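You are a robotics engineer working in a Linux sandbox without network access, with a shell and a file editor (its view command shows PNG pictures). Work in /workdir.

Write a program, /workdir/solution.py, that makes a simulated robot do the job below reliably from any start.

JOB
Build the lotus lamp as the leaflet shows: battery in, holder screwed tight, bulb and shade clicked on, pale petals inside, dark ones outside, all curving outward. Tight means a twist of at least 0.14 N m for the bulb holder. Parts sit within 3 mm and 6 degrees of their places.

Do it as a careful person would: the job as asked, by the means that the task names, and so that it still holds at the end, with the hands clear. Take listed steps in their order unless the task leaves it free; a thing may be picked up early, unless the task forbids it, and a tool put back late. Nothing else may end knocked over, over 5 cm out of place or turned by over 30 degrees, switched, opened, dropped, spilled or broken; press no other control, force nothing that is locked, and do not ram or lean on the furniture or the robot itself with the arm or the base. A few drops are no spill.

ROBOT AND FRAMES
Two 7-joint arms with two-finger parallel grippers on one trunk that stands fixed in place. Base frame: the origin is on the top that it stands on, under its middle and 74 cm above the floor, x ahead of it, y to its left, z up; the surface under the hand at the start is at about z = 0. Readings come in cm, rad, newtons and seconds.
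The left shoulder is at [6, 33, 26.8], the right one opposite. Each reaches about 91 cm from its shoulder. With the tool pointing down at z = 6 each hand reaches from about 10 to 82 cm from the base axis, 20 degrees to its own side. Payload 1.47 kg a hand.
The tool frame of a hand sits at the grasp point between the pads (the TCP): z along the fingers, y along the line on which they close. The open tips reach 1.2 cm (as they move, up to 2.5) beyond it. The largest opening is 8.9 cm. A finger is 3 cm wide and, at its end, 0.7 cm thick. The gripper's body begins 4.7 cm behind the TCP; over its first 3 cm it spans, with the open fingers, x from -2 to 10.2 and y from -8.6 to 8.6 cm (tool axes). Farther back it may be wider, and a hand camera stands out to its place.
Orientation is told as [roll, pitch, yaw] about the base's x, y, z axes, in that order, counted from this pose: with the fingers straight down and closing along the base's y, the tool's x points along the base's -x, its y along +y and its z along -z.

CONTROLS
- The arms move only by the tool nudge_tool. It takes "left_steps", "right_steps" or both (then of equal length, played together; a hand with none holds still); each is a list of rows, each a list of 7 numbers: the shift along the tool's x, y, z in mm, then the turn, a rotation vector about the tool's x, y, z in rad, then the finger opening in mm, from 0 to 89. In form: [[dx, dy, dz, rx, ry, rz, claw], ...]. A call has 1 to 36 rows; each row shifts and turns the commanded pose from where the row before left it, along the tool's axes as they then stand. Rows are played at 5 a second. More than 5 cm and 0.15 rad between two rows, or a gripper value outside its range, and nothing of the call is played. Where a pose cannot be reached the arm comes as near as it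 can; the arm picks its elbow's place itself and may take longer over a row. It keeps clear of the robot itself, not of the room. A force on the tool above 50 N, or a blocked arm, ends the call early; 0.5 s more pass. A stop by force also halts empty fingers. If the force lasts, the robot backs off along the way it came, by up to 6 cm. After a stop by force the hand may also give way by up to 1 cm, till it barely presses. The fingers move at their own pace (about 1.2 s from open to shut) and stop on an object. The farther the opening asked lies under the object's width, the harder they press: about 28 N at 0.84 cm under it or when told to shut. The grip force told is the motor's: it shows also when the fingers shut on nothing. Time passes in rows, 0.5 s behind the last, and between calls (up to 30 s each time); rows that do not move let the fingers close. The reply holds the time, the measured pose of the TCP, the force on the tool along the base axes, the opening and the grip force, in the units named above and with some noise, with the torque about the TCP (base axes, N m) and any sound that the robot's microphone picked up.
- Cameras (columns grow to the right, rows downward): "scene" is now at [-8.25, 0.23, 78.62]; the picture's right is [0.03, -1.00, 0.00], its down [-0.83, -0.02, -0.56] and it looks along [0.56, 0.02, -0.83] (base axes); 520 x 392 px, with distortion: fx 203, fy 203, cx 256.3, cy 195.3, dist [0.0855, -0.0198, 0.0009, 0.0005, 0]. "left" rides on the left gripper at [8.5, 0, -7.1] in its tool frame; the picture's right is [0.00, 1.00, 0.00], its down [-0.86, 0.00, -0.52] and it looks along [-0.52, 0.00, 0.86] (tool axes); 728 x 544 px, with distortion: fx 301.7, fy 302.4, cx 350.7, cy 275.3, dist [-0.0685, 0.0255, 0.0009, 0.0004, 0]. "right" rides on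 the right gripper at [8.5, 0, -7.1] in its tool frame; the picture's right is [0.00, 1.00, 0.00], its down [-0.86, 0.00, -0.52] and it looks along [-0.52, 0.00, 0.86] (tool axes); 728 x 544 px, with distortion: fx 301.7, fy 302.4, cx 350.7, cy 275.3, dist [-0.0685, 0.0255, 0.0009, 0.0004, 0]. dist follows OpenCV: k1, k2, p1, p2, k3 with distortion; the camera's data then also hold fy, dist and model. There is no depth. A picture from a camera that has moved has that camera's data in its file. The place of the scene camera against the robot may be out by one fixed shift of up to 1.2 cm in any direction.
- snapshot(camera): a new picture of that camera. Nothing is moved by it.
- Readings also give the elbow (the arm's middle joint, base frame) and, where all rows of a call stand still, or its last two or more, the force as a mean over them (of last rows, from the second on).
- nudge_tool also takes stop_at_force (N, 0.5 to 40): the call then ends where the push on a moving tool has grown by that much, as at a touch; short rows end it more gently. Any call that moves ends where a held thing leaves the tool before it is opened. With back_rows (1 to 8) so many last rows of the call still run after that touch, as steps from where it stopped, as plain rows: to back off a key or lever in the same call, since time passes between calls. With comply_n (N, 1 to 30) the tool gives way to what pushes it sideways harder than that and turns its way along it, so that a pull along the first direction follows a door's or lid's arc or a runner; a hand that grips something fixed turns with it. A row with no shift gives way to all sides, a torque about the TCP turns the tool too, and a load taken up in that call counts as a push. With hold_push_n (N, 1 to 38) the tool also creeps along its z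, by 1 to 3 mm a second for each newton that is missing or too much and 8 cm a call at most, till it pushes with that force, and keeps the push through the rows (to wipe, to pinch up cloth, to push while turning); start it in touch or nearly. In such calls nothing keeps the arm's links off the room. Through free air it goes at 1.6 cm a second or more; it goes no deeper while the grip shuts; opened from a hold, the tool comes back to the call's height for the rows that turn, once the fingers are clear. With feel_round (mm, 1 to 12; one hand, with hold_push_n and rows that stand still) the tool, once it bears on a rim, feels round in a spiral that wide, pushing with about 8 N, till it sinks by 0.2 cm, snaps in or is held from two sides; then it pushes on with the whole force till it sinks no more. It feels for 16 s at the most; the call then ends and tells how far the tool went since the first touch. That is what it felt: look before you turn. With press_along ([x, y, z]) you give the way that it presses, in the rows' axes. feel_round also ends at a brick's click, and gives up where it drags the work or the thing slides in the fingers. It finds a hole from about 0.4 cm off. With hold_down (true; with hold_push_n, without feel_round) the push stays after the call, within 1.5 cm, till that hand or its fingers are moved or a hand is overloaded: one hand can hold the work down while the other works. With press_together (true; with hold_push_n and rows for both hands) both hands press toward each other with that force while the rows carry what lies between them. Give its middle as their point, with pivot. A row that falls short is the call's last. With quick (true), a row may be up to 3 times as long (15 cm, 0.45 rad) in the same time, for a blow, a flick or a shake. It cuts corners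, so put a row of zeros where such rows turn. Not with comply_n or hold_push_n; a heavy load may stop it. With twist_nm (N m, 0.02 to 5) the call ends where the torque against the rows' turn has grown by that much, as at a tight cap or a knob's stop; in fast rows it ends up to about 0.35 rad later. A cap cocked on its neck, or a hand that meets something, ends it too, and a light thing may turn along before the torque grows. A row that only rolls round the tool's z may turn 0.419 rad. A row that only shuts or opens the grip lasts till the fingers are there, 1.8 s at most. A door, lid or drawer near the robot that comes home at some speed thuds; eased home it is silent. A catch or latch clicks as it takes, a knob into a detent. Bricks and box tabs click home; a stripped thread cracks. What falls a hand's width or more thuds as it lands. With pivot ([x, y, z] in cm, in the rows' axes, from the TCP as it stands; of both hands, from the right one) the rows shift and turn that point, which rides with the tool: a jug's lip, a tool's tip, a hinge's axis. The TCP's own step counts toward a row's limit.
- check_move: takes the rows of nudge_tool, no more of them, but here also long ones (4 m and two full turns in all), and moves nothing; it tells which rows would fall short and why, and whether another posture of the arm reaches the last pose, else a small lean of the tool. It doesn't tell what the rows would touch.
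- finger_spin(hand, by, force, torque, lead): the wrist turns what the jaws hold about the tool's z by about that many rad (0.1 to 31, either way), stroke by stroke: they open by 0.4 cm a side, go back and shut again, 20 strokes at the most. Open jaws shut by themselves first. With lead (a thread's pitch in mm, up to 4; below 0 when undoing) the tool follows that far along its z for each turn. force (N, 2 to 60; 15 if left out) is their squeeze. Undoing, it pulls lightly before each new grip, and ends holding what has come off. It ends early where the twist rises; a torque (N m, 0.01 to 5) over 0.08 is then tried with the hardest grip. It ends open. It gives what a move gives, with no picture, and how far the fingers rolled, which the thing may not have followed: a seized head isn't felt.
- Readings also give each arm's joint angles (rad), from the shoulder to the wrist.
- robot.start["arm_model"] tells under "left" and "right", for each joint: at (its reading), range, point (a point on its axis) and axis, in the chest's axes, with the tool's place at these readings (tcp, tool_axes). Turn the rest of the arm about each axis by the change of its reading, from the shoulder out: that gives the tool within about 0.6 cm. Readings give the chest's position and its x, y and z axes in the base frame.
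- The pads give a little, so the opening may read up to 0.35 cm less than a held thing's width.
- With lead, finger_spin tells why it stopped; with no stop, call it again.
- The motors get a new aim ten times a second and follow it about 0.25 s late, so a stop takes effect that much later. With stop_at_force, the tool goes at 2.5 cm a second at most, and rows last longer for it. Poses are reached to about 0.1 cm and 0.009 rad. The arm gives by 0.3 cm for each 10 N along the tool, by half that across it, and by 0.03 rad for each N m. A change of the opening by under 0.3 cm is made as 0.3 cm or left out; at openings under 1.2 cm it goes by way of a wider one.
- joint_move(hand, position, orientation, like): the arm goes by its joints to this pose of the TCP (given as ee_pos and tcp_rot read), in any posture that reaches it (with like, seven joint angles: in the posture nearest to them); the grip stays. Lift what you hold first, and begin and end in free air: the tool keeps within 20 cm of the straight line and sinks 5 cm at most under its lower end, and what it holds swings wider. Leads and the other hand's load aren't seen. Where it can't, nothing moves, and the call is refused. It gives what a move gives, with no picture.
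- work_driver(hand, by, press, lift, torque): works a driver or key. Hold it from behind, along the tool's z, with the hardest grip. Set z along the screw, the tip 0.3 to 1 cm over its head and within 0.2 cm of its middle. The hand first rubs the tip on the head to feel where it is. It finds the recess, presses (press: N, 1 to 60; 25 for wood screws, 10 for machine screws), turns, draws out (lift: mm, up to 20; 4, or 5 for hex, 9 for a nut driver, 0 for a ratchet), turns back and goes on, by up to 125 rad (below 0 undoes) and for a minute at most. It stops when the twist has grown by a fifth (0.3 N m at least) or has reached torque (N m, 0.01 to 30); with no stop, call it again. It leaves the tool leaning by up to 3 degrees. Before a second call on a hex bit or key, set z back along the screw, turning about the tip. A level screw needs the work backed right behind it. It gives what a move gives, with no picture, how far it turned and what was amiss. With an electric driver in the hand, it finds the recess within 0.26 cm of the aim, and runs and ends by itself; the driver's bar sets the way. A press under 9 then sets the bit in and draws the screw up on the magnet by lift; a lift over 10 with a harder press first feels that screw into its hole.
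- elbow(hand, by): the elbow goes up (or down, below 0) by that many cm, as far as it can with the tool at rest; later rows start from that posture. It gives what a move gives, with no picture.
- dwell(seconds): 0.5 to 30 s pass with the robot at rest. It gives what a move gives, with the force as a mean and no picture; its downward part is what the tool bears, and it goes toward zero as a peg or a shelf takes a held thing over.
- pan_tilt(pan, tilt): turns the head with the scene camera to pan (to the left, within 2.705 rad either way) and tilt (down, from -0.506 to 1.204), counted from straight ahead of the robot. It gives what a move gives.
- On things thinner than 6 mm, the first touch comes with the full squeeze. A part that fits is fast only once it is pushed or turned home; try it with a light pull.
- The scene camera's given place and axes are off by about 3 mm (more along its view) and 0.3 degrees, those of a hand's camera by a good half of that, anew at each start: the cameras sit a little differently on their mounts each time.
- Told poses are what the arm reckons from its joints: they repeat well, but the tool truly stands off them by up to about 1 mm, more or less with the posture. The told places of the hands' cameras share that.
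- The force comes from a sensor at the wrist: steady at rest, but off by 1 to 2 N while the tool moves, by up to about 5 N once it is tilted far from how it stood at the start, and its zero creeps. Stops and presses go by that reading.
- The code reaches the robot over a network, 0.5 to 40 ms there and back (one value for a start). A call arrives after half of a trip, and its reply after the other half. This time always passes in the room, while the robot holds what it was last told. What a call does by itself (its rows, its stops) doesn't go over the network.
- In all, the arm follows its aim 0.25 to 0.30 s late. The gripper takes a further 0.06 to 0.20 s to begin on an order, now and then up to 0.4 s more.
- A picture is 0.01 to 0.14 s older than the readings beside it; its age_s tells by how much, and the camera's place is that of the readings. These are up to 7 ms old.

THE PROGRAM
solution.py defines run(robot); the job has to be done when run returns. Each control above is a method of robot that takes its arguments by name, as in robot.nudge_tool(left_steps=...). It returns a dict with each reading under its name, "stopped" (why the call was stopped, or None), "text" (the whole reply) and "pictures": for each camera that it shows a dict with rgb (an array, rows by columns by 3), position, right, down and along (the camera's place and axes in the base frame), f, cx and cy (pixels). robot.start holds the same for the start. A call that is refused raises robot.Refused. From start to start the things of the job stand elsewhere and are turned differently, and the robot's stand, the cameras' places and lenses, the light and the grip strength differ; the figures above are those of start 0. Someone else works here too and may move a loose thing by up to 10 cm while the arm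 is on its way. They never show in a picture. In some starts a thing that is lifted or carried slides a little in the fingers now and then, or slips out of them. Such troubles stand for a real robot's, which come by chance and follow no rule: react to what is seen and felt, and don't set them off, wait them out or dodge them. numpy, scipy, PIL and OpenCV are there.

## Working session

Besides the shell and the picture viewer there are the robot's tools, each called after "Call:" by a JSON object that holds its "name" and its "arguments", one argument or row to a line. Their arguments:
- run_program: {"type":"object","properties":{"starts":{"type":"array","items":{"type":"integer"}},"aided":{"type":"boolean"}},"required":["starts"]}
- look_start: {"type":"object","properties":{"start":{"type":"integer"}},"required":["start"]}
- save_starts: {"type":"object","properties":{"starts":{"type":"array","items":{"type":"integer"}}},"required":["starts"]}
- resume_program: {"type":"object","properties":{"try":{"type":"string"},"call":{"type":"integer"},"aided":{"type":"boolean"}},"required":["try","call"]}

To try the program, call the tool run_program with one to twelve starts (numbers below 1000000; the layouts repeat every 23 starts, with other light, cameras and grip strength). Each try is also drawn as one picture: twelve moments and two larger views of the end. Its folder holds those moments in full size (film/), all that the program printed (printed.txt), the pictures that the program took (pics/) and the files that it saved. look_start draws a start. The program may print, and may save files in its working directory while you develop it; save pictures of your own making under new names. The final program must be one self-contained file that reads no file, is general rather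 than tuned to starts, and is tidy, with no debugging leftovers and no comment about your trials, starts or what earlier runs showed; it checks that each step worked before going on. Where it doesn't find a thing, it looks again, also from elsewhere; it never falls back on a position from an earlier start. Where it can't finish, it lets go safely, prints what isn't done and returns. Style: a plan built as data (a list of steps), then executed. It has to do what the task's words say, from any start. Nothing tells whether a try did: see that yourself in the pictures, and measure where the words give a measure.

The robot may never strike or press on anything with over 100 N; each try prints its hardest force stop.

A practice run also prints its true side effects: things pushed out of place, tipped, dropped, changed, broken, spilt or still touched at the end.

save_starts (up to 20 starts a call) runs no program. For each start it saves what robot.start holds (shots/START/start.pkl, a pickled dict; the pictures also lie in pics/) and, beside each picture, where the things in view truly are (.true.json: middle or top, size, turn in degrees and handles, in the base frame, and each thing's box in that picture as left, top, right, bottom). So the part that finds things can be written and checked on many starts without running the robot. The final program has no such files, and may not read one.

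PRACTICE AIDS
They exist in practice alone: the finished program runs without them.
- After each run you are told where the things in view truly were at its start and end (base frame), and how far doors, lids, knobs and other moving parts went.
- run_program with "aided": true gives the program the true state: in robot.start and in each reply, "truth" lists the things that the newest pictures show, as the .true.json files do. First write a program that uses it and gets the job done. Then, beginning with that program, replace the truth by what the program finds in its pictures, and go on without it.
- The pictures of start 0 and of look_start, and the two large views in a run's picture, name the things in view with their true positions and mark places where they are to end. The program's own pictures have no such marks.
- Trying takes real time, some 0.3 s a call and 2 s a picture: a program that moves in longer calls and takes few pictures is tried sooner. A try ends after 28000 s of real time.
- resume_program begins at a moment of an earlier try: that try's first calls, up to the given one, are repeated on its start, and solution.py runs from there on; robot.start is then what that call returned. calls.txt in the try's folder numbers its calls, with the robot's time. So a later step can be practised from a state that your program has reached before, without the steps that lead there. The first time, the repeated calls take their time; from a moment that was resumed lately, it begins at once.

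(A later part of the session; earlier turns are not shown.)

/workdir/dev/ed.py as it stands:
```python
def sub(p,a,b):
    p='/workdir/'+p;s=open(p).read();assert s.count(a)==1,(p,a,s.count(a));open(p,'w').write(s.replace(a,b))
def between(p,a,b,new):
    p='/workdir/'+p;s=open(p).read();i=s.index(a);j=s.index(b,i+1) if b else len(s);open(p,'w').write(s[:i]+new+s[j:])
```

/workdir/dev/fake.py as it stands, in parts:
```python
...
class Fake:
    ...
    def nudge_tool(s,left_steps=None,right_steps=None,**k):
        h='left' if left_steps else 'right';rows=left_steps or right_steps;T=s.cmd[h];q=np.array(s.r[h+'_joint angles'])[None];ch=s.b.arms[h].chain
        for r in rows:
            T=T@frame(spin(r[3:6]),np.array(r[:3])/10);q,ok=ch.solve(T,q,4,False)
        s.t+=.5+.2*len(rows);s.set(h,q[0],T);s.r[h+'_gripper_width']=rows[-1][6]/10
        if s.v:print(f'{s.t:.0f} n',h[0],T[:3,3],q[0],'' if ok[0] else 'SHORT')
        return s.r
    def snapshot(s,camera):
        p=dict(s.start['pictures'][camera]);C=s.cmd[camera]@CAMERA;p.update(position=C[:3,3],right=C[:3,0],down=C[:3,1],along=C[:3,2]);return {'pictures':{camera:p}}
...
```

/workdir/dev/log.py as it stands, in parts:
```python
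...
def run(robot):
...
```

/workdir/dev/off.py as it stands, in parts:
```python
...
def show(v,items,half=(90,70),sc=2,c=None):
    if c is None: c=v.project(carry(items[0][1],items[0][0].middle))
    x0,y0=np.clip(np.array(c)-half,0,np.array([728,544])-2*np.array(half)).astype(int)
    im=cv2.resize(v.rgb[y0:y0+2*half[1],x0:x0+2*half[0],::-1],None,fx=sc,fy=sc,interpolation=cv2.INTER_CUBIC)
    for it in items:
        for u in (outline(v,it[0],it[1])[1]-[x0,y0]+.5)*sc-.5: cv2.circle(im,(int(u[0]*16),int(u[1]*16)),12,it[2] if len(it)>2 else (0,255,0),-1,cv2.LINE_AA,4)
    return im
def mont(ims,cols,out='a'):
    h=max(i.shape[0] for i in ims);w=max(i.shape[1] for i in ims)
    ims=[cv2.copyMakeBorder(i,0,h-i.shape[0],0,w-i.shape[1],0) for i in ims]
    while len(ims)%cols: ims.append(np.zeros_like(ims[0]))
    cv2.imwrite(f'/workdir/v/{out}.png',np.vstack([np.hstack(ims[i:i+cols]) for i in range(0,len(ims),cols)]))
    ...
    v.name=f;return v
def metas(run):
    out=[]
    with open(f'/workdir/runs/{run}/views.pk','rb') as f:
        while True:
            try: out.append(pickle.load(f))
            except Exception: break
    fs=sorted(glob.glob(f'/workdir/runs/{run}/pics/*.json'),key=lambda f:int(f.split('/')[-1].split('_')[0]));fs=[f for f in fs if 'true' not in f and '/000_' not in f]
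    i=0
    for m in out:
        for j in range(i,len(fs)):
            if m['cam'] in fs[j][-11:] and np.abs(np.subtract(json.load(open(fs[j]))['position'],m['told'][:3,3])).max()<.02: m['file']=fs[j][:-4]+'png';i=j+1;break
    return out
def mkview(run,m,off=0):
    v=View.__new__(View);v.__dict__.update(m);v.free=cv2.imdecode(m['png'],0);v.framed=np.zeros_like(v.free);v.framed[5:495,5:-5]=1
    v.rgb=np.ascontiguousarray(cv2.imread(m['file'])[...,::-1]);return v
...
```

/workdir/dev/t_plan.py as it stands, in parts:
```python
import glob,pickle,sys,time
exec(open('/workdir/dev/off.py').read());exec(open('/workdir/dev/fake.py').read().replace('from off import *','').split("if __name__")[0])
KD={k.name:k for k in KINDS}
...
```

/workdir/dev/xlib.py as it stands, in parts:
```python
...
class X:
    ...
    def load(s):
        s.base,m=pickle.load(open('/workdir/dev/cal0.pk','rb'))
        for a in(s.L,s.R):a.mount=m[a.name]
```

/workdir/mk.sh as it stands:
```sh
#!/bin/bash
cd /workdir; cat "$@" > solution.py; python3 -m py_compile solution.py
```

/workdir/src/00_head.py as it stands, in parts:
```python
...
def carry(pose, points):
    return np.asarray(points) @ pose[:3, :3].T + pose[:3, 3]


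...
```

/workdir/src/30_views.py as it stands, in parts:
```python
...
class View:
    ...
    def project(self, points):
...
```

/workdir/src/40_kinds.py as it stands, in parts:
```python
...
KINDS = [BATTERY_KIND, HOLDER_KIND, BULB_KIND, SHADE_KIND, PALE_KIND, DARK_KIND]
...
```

```bash
cd /workdir/runs; sed -n '/==== dark petal in socket 1/,$p' 022_start12/log.txt | grep -v "^RES  *\(bring\|slipped\|hand_over\)" | cut -c1-150 | awk '/RES pick/{c=16} c>0{print;c--}' | grep -v snap | sed -n '1,14p;38,80p'
```

```text
RES pick right dark petal [37.99 19.81  2.54] w1.8/3.2 at[-0.89 -1.4   1.15] tilt0.00 m1.56 endFalse
#162 t241.8 joint R [33.33, 15.84, 14.45] [0.002, 0.0, -2.602] F[0.1, -0.6, 0.2] w8.86 g0.1 q[ 1.   0.4  0.   1.8 -0.   1.   0.5]  
RES   pick s0.88 fill0.89 d[ 0.1  -0.05 -0.03] r[ 1. -1. -0.] err[ 0.09 -0.03 -0.09] dtilt-1 dyaw1
#164 t243.4 nudge R [33.3, 15.84, 14.44] [0.002, 0.0, -2.602] F[0.3, -0.5, 0.0] w3.2 g0.0  
#165 t244.5 nudge R [33.23, 15.72, 7.83] [0.011, 0.014, -2.602] F[0.4, -1.0, -0.1] w3.2 g0.0  
RES   pick s0.87 fill0.89 d[ 0.   -0.01 -0.02] r[-1.  0. -0.] err[ 0.09 -0.04 -0.11] dtilt-0 dyaw0
#167 t245.3 nudge R [33.38, 15.79, 7.0] [0.013, 0.003, -2.601] F[0.2, -0.9, 0.1] w3.2 g0.0  
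#168 t248.2 nudge R [33.44, 15.8, 3.43] [0.013, 0.003, -2.601] F[0.0, -0.8, 1.3] w3.2 g0.0 {'stop_at_force': 4} 
RES   feel short0.00 F[ 0.  -0.8  1.3]
#169 t249.9 nudge R [33.37, 15.83, 3.53] [0.01, 0.007, -2.595] F[-2.5, 0.4, 1.4] w2.05 g21.0  
RES   squeeze True w2.05/1.79 g21.0
#170 t250.8 nudge R [33.41, 15.79, 5.41] [0.012, 0.005, -2.601] F[-0.2, -0.6, 0.3] w1.3 g0.1  stopped in row 3 (right hand): the held thing left the t
#171 t252.0 nudge R [33.27, 15.72, 15.37] [0.0, 0.0, -2.6] F[0.1, -0.7, -0.8] w1.3 g0.0  
dark petal in socket 1: the dark petal has slipped out of the right hand
#208 t306.7 nudge L [65.58, 13.98, 3.25] [0.035, -0.019, 0.272] F[-0.1, -0.7, 0.4] w1.58 g13.3  
RES   squeeze True w1.58/1.60 g13.3
#209 t307.8 nudge L [65.56, 13.93, 5.3] [0.035, -0.021, 0.272] F[0.1, -0.8, 0.0] w1.58 g12.6  
#210 t309.7 nudge L [65.93, 13.33, 14.7] [0.061, -0.002, 0.277] F[0.1, -0.3, -0.1] w1.58 g12.9  
#211 t312.6 joint L [44.01, 28.05, 18.39] [0.002, 0.506, 1.573] F[-0.1, -0.6, 1.0] w1.58 g13.4 q[ 0.5 -0.2 -0.6  2.4  0.5  1.  -1.9]  
RES pick left dark petal [54.18 26.34  2.73] w1.8/3.2 at[ 0.24 -1.34 -0.27] tilt0.21 m1.31 endFalse
#237 t348.1 nudge L [53.04, 33.99, 15.25] [0.206, -0.002, 2.084] F[0.2, -0.4, 1.0] w8.89 g0.1  
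RES   pick s0.76 fill0.85 d[ 0.03 -0.07  0.04] r[1. 1. 1.] err[ 0.11 -0.03  0.07] dtilt-1 dyaw-0
#239 t349.6 nudge L [53.03, 33.99, 15.23] [0.206, -0.002, 2.084] F[0.2, -0.5, 0.9] w3.2 g0.1  
#240 t351.4 nudge L [51.85, 33.24, 8.63] [0.187, 0.028, 2.084] F[0.0, -0.5, 0.8] w3.2 g0.0  
RES   pick s0.74 fill0.86 d[ 0.01 -0.01  0.07] r[0. 0. 0.] err[ 0.12 -0.04  0.14] dtilt-2 dyaw-1
#242 t352.1 nudge L [51.68, 33.19, 7.74] [0.191, 0.037, 2.086] F[0.2, -0.3, 0.5] w3.2 g0.0  
#243 t355.3 nudge L [51.11, 32.78, 4.25] [0.19, 0.035, 2.085] F[0.0, -0.7, 0.8] w3.2 g0.1 {'stop_at_force': 4} 
RES   feel short0.00 F[ 0.  -0.7  0.8]
#244 t356.9 nudge L [51.11, 32.78, 4.25] [0.19, 0.037, 2.086] F[0.0, -0.7, 0.8] w1.73 g10.6  
RES   squeeze True w1.73/1.76 g10.6
#245 t358.1 nudge L [51.16, 32.78, 6.29] [0.19, 0.037, 2.086] F[-0.1, -0.3, 0.3] w1.73 g9.9  
#246 t359.6 nudge L [53.11, 33.98, 16.17] [0.206, 0.005, 2.086] F[0.2, -0.5, 0.5] w1.3 g0.0  heard: thud | stopped in row 3 (left hand): the held thin
dark petal in socket 5: the dark petal has slipped out of the left hand
RES pick left dark petal [53.18 31.75  3.39] w1.9/3.3 at[-0.   -2.85  2.6 ] tilt0.31 m1.77 endFalse
#256 t374.9 nudge L [52.25, 33.58, 17.15] [-0.063, -0.3, 1.677] F[0.4, -0.4, -0.4] w8.86 g0.1  
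RES   pick s0.84 fill0.86 d[-0.   -0.02  0.13] r[ 2. -0. -0.] err[ 0.08 -0.07  0.12] dtilt-2 dyaw0
#258 t376.5 nudge L [52.26, 33.47, 17.11] [-0.061, -0.3, 1.679] F[0.1, -0.2, -0.4] w3.28 g0.1  
#259 t377.4 nudge L [52.46, 35.8, 10.9] [-0.051, -0.258, 1.675] F[0.5, -0.6, 0.0] w3.28 g0.0  
RES   pick s0.80 fill0.86 d[-0.02  0.01 -0.02] r[-1. -0. -0.] err[ 0.06 -0.06  0.1 ] dtilt-1 dyaw0
#261 t378.2 nudge L [52.54, 36.0, 9.99] [-0.044, -0.267, 1.673] F[0.0, -0.3, -0.2] w3.28 g0.1  
#262 t381.1 nudge L [52.51, 36.97, 6.51] [-0.044, -0.267, 1.673] F[0.0, -0.6, -0.3] w3.28 g0.0 {'stop_at_force': 4} 
RES   feel short0.00 F[ 0.  -0.6 -0.3]
#263 t382.3 nudge L [52.51, 36.97, 6.63] [-0.044, -0.267, 1.673] F[0.4, -0.6, -0.2] w2.48 g24.8  
RES   squeeze False w2.48/1.89 g24.8
dark petal in socket 5: the dark petal was missed
RES !!!! Changed the dark petal was missed
#264 t383.2 nudge L [52.51, 36.97, 6.62] [-0.044, -0.267, 1.673] F[0.4, -0.4, -0.1] w3.64 g0.0  
RES pick left dark petal [52.57 12.02  2.33] w1.8/3.2 at[ 0.35 -1.89  1.24] tilt0.19 m1.23 endFalse
#274 t399.0 nudge L [54.26, 18.46, 14.63] [-0.187, -0.002, -1.471] F[0.1, -0.5, 0.8] w8.86 g0.1  
RES   pick s0.83 fill0.82 d[-0.05  0.04  0.01] r[0. 0. 0.] err[ 0.02 -0.15  0.04] dtilt0 dyaw-1
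#276 t401.4 nudge L [54.26, 18.47, 14.63] [-0.187, -0.002, -1.471] F[0.2, -0.5, 0.6] w3.24 g0.1  
#277 t402.3 nudge L [52.94, 18.36, 8.17] [-0.194, -0.009, -1.47] F[0.0, -0.3, 0.6] w3.24 g0.0  
RES   pick s0.82 fill0.85 d[0.01 0.01 0.07] r[-0. -0. -0.] err[ 0.03 -0.14  0.11] dtilt1 dyaw-0
#279 t403.1 nudge L [52.78, 18.34, 7.3] [-0.192, 0.0, -1.47] F[-0.1, -0.7, 0.5] w3.24 g0.0  
#280 t406.1 nudge L [52.06, 18.26, 3.85] [-0.19, 0.0, -1.47] F[-0.1, -0.2, 0.9] w3.24 g0.1 {'stop_at_force': 4} 
RES   feel short0.00 F[-0.1 -0.2  0.9]
#281 t407.2 nudge L [52.11, 18.27, 3.85] [-0.19, 0.0, -1.47] F[0.4, 0.0, 0.9] w1.58 g3.3  
```

View /workdir/runs/022_start12/film.png

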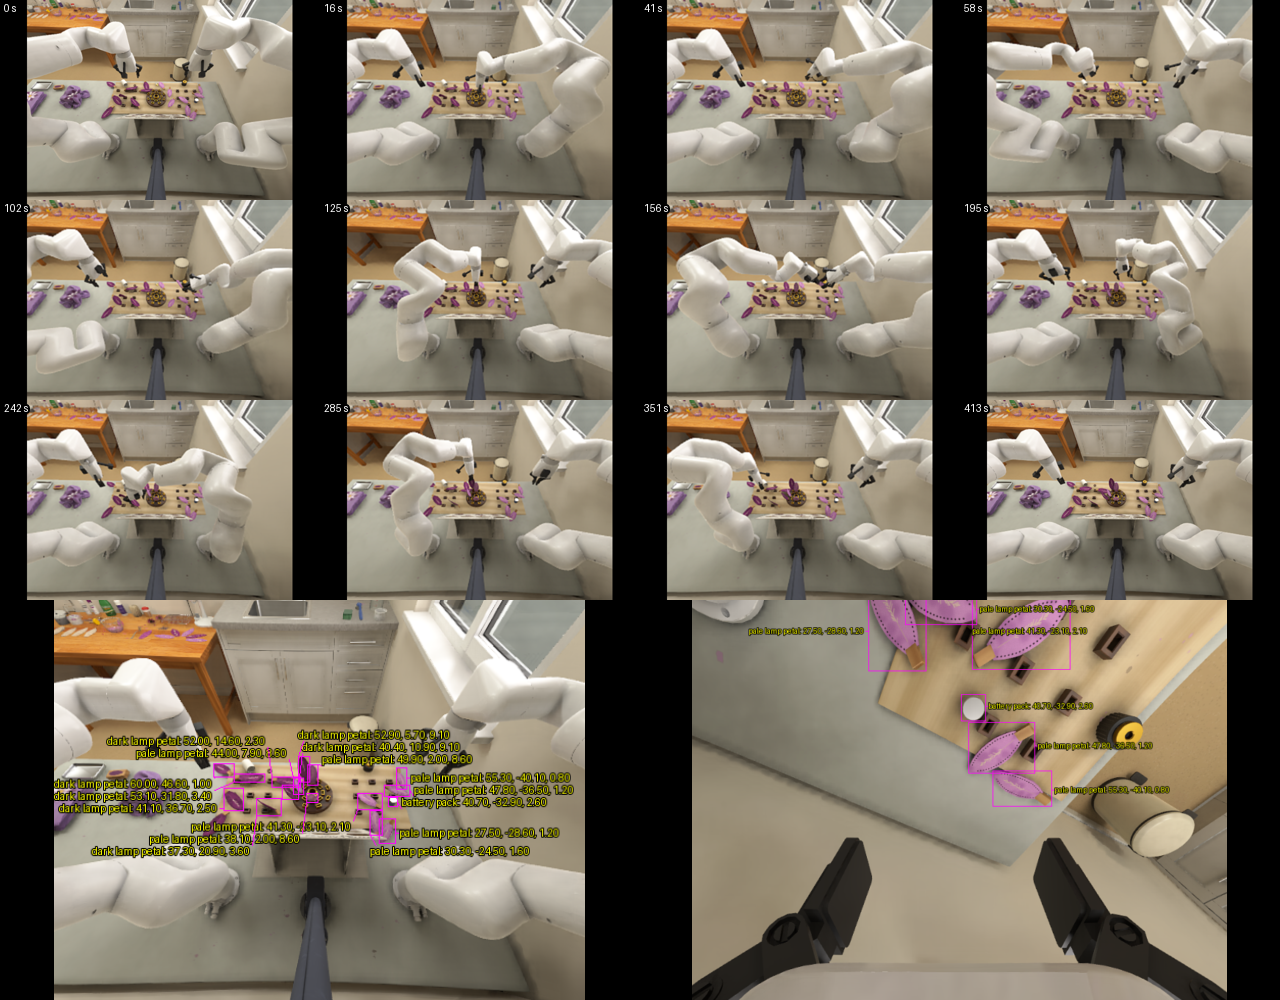

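```bash
cd /workdir/dev; python3 - <<'E'
from ed import *
between('dev/off.py',"def metas(run):","def mkview",'''def stream(f):
    out=[]
    with open(f,'rb') as f:
        while True:
            try: out.append(pickle.load(f))
            except Exception: return out
def metas(run):
    out=stream(f'/workdir/runs/{run}/views.pk')
    fs=sorted(glob.glob(f'/workdir/runs/{run}/pics/*.json'),key=lambda f:int(f.split('/')[-1].split('_')[0]));fs=[f for f in fs if 'true' not in f and '/000_' not in f]
    js=[json.load(open(f))['position'] for f in fs];i=0
    for m in out:
        for j in range(i,len(fs)):
            if m['cam'] in fs[j][-11:] and np.abs(np.subtract(js[j],m['told'][:3,3])).max()<.25: m['file']=fs[j][:-4]+'png';i=j+1;break
    return out
KD={k.name:k for k in KINDS}
class Run:
    def __init__(s,run):
        s.run=glob.glob(f'/workdir/runs/*{run}')[-1].split('/')[-1];s.m={m['n']:m for m in metas(s.run)};s.things=stream(f'/workdir/runs/{s.run}/things.pk')
    def view(s,n): return mkview(s.run,s.m[n])
    def at(s,n,tag=None): return [t for t in s.things if t['n']==n and tag in(None,t['tag'])]
    def pic(s,n,half=(110,90),sc=2,i=-1,k=-1,plain=False):
        t=s.at(n)[i];v=s.view(t['views'][k]);T=t.get('tool',np.eye(4));sh=KD[t['kind']].shape
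        im=show(v,[] if plain else [(sh,T@t['after'])],half,sc,v.project(carry(T@t['after'],sh.middle)));cv2.putText(im,f'{s.run[9:]}#{n}',(4,14),0,.5,(255,255,0),1);return im
''')
E
python3 - <<'E'
from off import *
R=Run('022_start12');print([t['n'] for t in R.things])
mont([R.pic(n,(160,130),1.3,plain=True) for n in (163,166,238,241,257,260,275,278)],4)
E
```

```text
[54, 57, 60, 67, 70, 78, 81, 81, 83, 83, 89, 92, 95, 102, 105, 113, 116, 116, 118, 118, 125, 128, 131, 138, 141, 149, 152, 152, 154, 154, 160, 163, 166, 180, 182, 185, 192, 192, 194, 194, 200, 202, 205, 212, 215, 223, 226, 226, 228, 228, 235, 238, 241, 255, 257, 260, 273, 275, 278]
```

View /workdir/v/a.png

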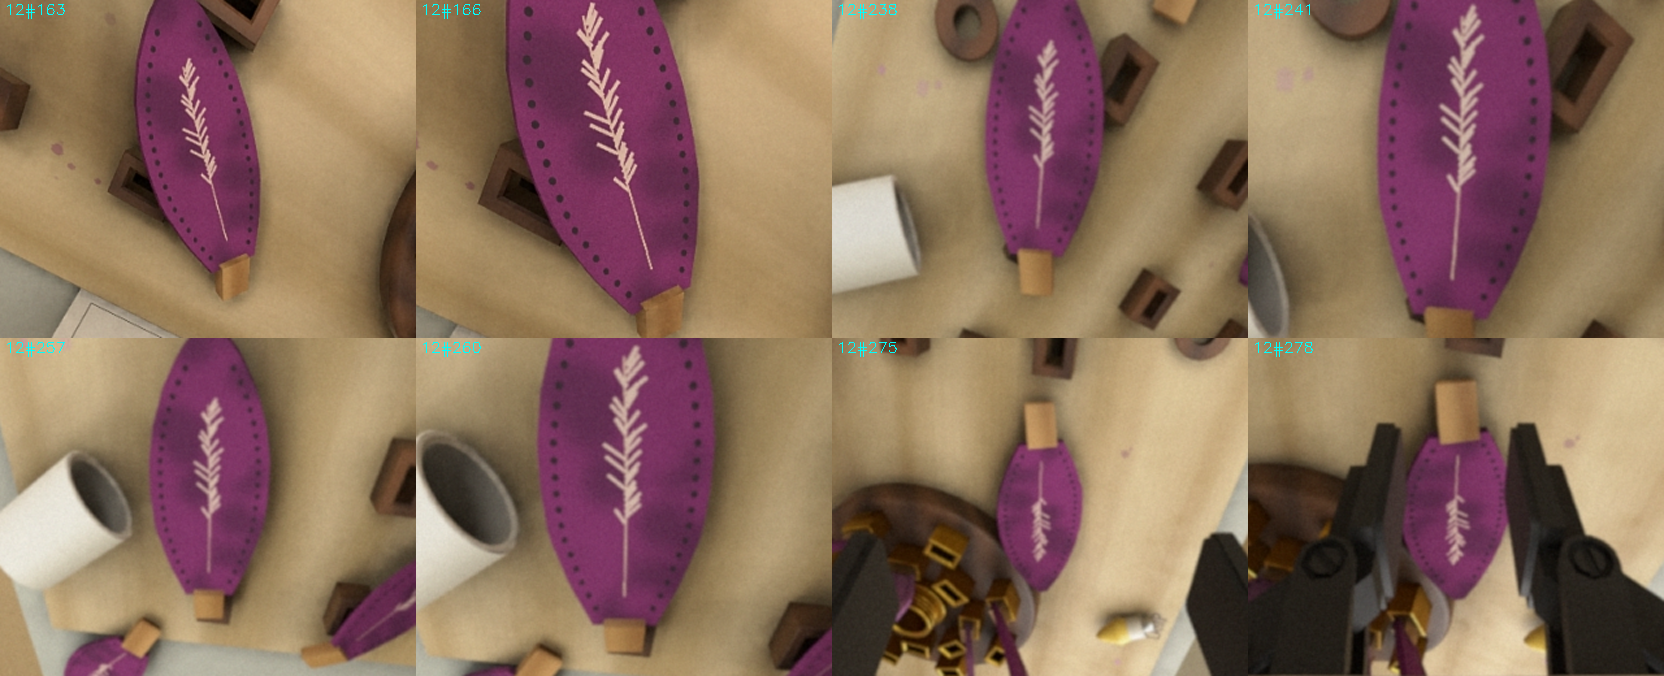

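```bash
cd /workdir; sed -n '243,247p' runs/022_start12/calls.txt; cat > dev/x12.py <<'E'
def run(robot):
    def rep(r,tag):
        s=robot.snapshot(camera='left');t=min([t for t in s['truth'] if t['name'][:4]=='dark'],key=lambda t:abs(t['centre'][0]-54)+abs(t['centre'][1]-27))
        print(tag,r['left_ee_pos'],r['left_gripper_width'],r['left_gripper_force'],r['left_wrist_force'],t['centre'],t['tilt'],t['yaw'],r['stopped'],r.get('heard'))
    w=13.4
    for i in range(9):
        rep(robot.nudge_tool(left_steps=[[0,0,-6,0,0,0,w]]*2),i)
    rep(robot.dwell(seconds=5),'dwell')
    for i in range(2):
        rep(robot.nudge_tool(left_steps=[[0,0,-40,0,0,0,w]]*2+[[0,0,40,0,0,0,w]]*2),'shake')
E
./mk.sh dev/x12.py
```

```text
243 355.3 s nudge_tool
244 356.9 s nudge_tool
245 358.1 s nudge_tool
246 359.6 s nudge_tool
247 361.7 s joint_move
```

Call:
{"name": "resume_program", "arguments": {
  "try": "runs/022_start12",
  "call": 245,
  "aided": true
}}

```text
start 12: the program ran to its end; ended at 376 s after 24 calls; force stops 0; side effects: none; picture: runs/023_start12/film.png
truly, at the start (base frame, cm): battery pack middle [40.7, -32.9, 2.6], turned -43.0 degrees; pale lamp petal middle [39.8, -11.9, 1.5], turned 57.0 degrees; pale lamp petal middle [41.3, -23.1, 2.1], turned 148.0 degrees; pale lamp petal middle [47.8, -36.5, 1.2], turned -20.0 degrees; pale lamp petal middle [51.1, -10.6, 1.4], turned -95.0 degrees; pale lamp petal middle [59.1, -3.3, 1.4], turned 115.0 degrees; pale lamp petal middle [27.5, -28.6, 1.2], turned -123.0 degrees; pale lamp petal middle [30.3, -24.5, 1.6], turned 92.0 degrees; pale lamp petal middle [55.3, -40.0, 0.9], turned -88.0 degrees; dark lamp petal middle [59.3, 12.3, 1.5], turned 106.0 degrees; dark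 lamp petal middle [52.4, 12.1, 2.3], turned -175.0 degrees; dark lamp petal middle [60.0, 46.6, 1.0], turned -34.0 degrees; dark lamp petal middle [54.1, 26.3, 2.7], turned -151.0 degrees; dark lamp petal middle [41.9, 30.0, 7.1], turned 90.0 degrees; dark lamp petal middle [41.1, 36.7, 2.5], turned 132.0 degrees; dark lamp petal middle [38.0, 19.8, 2.6], turned -45.0 degrees
truly, at the end (base frame, cm): battery pack middle [40.7, -32.9, 2.6], turned -43.0 degrees; pale lamp petal middle [44.0, 7.9, 8.6], turned 0.0 degrees; pale lamp petal middle [41.3, -23.1, 2.1], turned 148.0 degrees; pale lamp petal middle [47.8, -36.5, 1.2], turned -20.0 degrees; pale lamp petal middle [49.9, 2.0, 8.6], turned -90.0 degrees; pale lamp petal middle [38.1, 2.0, 8.6], turned 90.0 degrees; pale lamp petal middle [27.5, -28.6, 1.2], turned -123.0 degrees; pale lamp petal middle [30.3, -24.5, 1.6], turned 92.0 degrees; pale lamp petal middle [55.3, -40.1, 0.8], turned -87.0 degrees; dark lamp petal middle [40.4, 10.9, 9.1], turned 22.0 degrees; dark lamp petal middle [52.5, 12.2, 2.3], turned -174.0 degrees; dark lamp petal middle [60.0, 46.6, 1.0], turned -34.0 degrees; dark lamp petal middle [51.6, 31.6, 3.3], turned -159.0 degrees; dark lamp petal middle [52.9, 5.6, 9.1], turned -68.0 degrees; dark lamp petal middle [41.1, 36.7, 2.5], turned 132.0 degrees; dark lamp petal middle [37.4, 20.9, 3.6], turned -16.0 degrees
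0 [51.35, 32.94, 7.46] 1.73 10.5 [0.3, -0.6, 0.7] [54.4, 26.5, 5.9] 77 -151.0 None None
1 [51.47, 33.09, 8.63] 1.73 10.4 [-0.1, -0.4, 0.2] [54.5, 26.6, 7.1] 77 -151.0 None None
2 [51.68, 33.17, 9.81] 1.73 10.3 [0.1, -1.0, 0.4] [54.7, 26.7, 8.3] 77 -151.0 None None
3 [51.86, 33.38, 10.98] 1.73 10.2 [0.0, -0.5, 0.8] [54.9, 26.9, 9.5] 77 -151.0 None None
4 [52.04, 33.47, 12.16] 1.73 10.0 [0.0, -0.4, 0.8] [55.1, 27.0, 10.6] 77 -151.0 None None
5 [52.21, 33.61, 13.41] 1.33 0.0 [0.2, -0.1, 1.0] [51.6, 31.6, 3.3] 54 -159.0 stopped in row 2 (left hand): the held thing left the tool; the commanded pose is now the measured one thud
6 [52.38, 33.73, 14.62] 1.3 0.1 [-0.1, -0.3, 0.7] [51.6, 31.6, 3.3] 54 -159.0 None None
7 [52.55, 33.96, 15.72] 1.33 0.1 [-0.2, -0.7, 0.5] [51.6, 31.6, 3.3] 54 -159.0 None None
8 [52.71, 34.07, 16.92] 1.33 0.1 [-0.1, -0.4, 0.9] [51.6, 31.6, 3.3] 54 -159.0 None None
dwell [52.7, 34.05, 16.9] 1.33 0.1 [0.0, -0.5, 0.7] [51.6, 31.6, 3.3] 54 -159.0 None None
shake [52.69, 34.09, 16.93] 1.33 0.0 [0.2, -0.3, 0.9] [51.6, 31.6, 3.3] 54 -159.0 None None
shake [52.74, 34.04, 16.92] 1.33 0.1 [0.2, -0.4, 1.0] [51.6, 31.6, 3.3] 54 -159.0 None None
```

```bash
cd /workdir/dev; python3 - <<'E'
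from off import *
ims=[]
for r in ('022_start1','022_start4','022_start19'):
    R=Run(r);T=[t for t in R.things if t.get('kind')=='bulb'];print([(t['n'],t['tag'],t['views']) for t in T][:9])
    ims+=[R.pic(T[1]['n'],(50,50),3.3,plain=True),R.pic(T[3]['n'],(50,50),3.3,plain=True),R.pic(T[4]['n'],(50,50),3.3,k=0),R.pic(T[4]['n'],(50,50),3.3),R.pic(T[5]['n'],(50,50),3.3,i=0)]
mont(ims,5)
E
```

```text
[(119, 'pick', [119]), (122, 'pick', [119, 122]), (129, 'hand', [129]), (132, 'hand', [129, 132]), (140, 'hand', [139, 140]), (145, 'hand', [143, 145]), (148, 'hand', [148]), (152, 'hand', [150, 152]), (155, 'hand', [155])]
[(103, 'pick', [103]), (106, 'pick', [103, 106]), (113, 'hand', [113]), (116, 'hand', [113, 116]), (124, 'hand', [123, 124]), (127, 'hand', [127]), (131, 'hand', [129, 131]), (134, 'hand', [134]), (134, 'hand', [134])]
[(119, 'pick', [119]), (122, 'pick', [119, 122]), (129, 'hand', [129]), (132, 'hand', [129, 132]), (140, 'hand', [139, 140]), (143, 'hand', [143]), (147, 'hand', [145, 147]), (153, 'hand', [151, 153]), (159, 'hand', [157, 159])]
```

View /workdir/v/a.png

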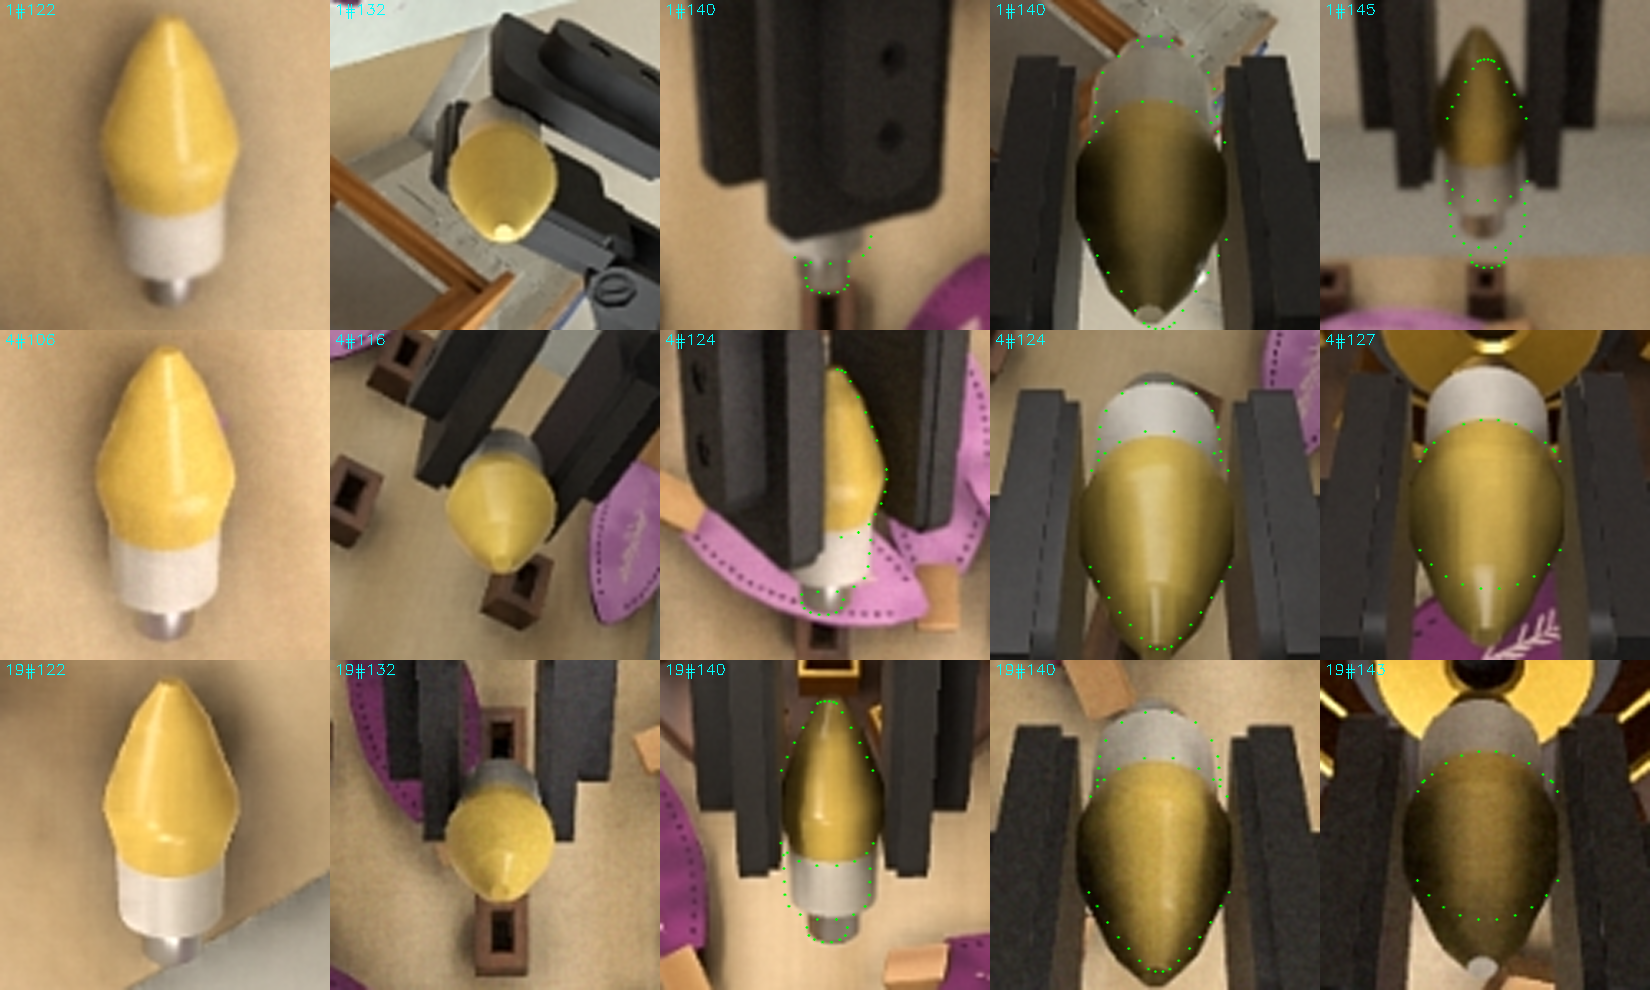

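```bash
cd /workdir && ls && wc -l src/*.py
```

```text
__pycache__
dev
mk.sh
mont.py
pics
runs
shots
solution.py
src
start0
tr.py
v
  103 src/00_head.py
  377 src/10_arms.py
  119 src/20_shapes.py
  196 src/30_views.py
  114 src/35_base.py
  157 src/40_kinds.py
  284 src/45_find.py
  135 src/50_bench.py
  231 src/60_hands.py
  225 src/70_plan.py
 1941 total
```

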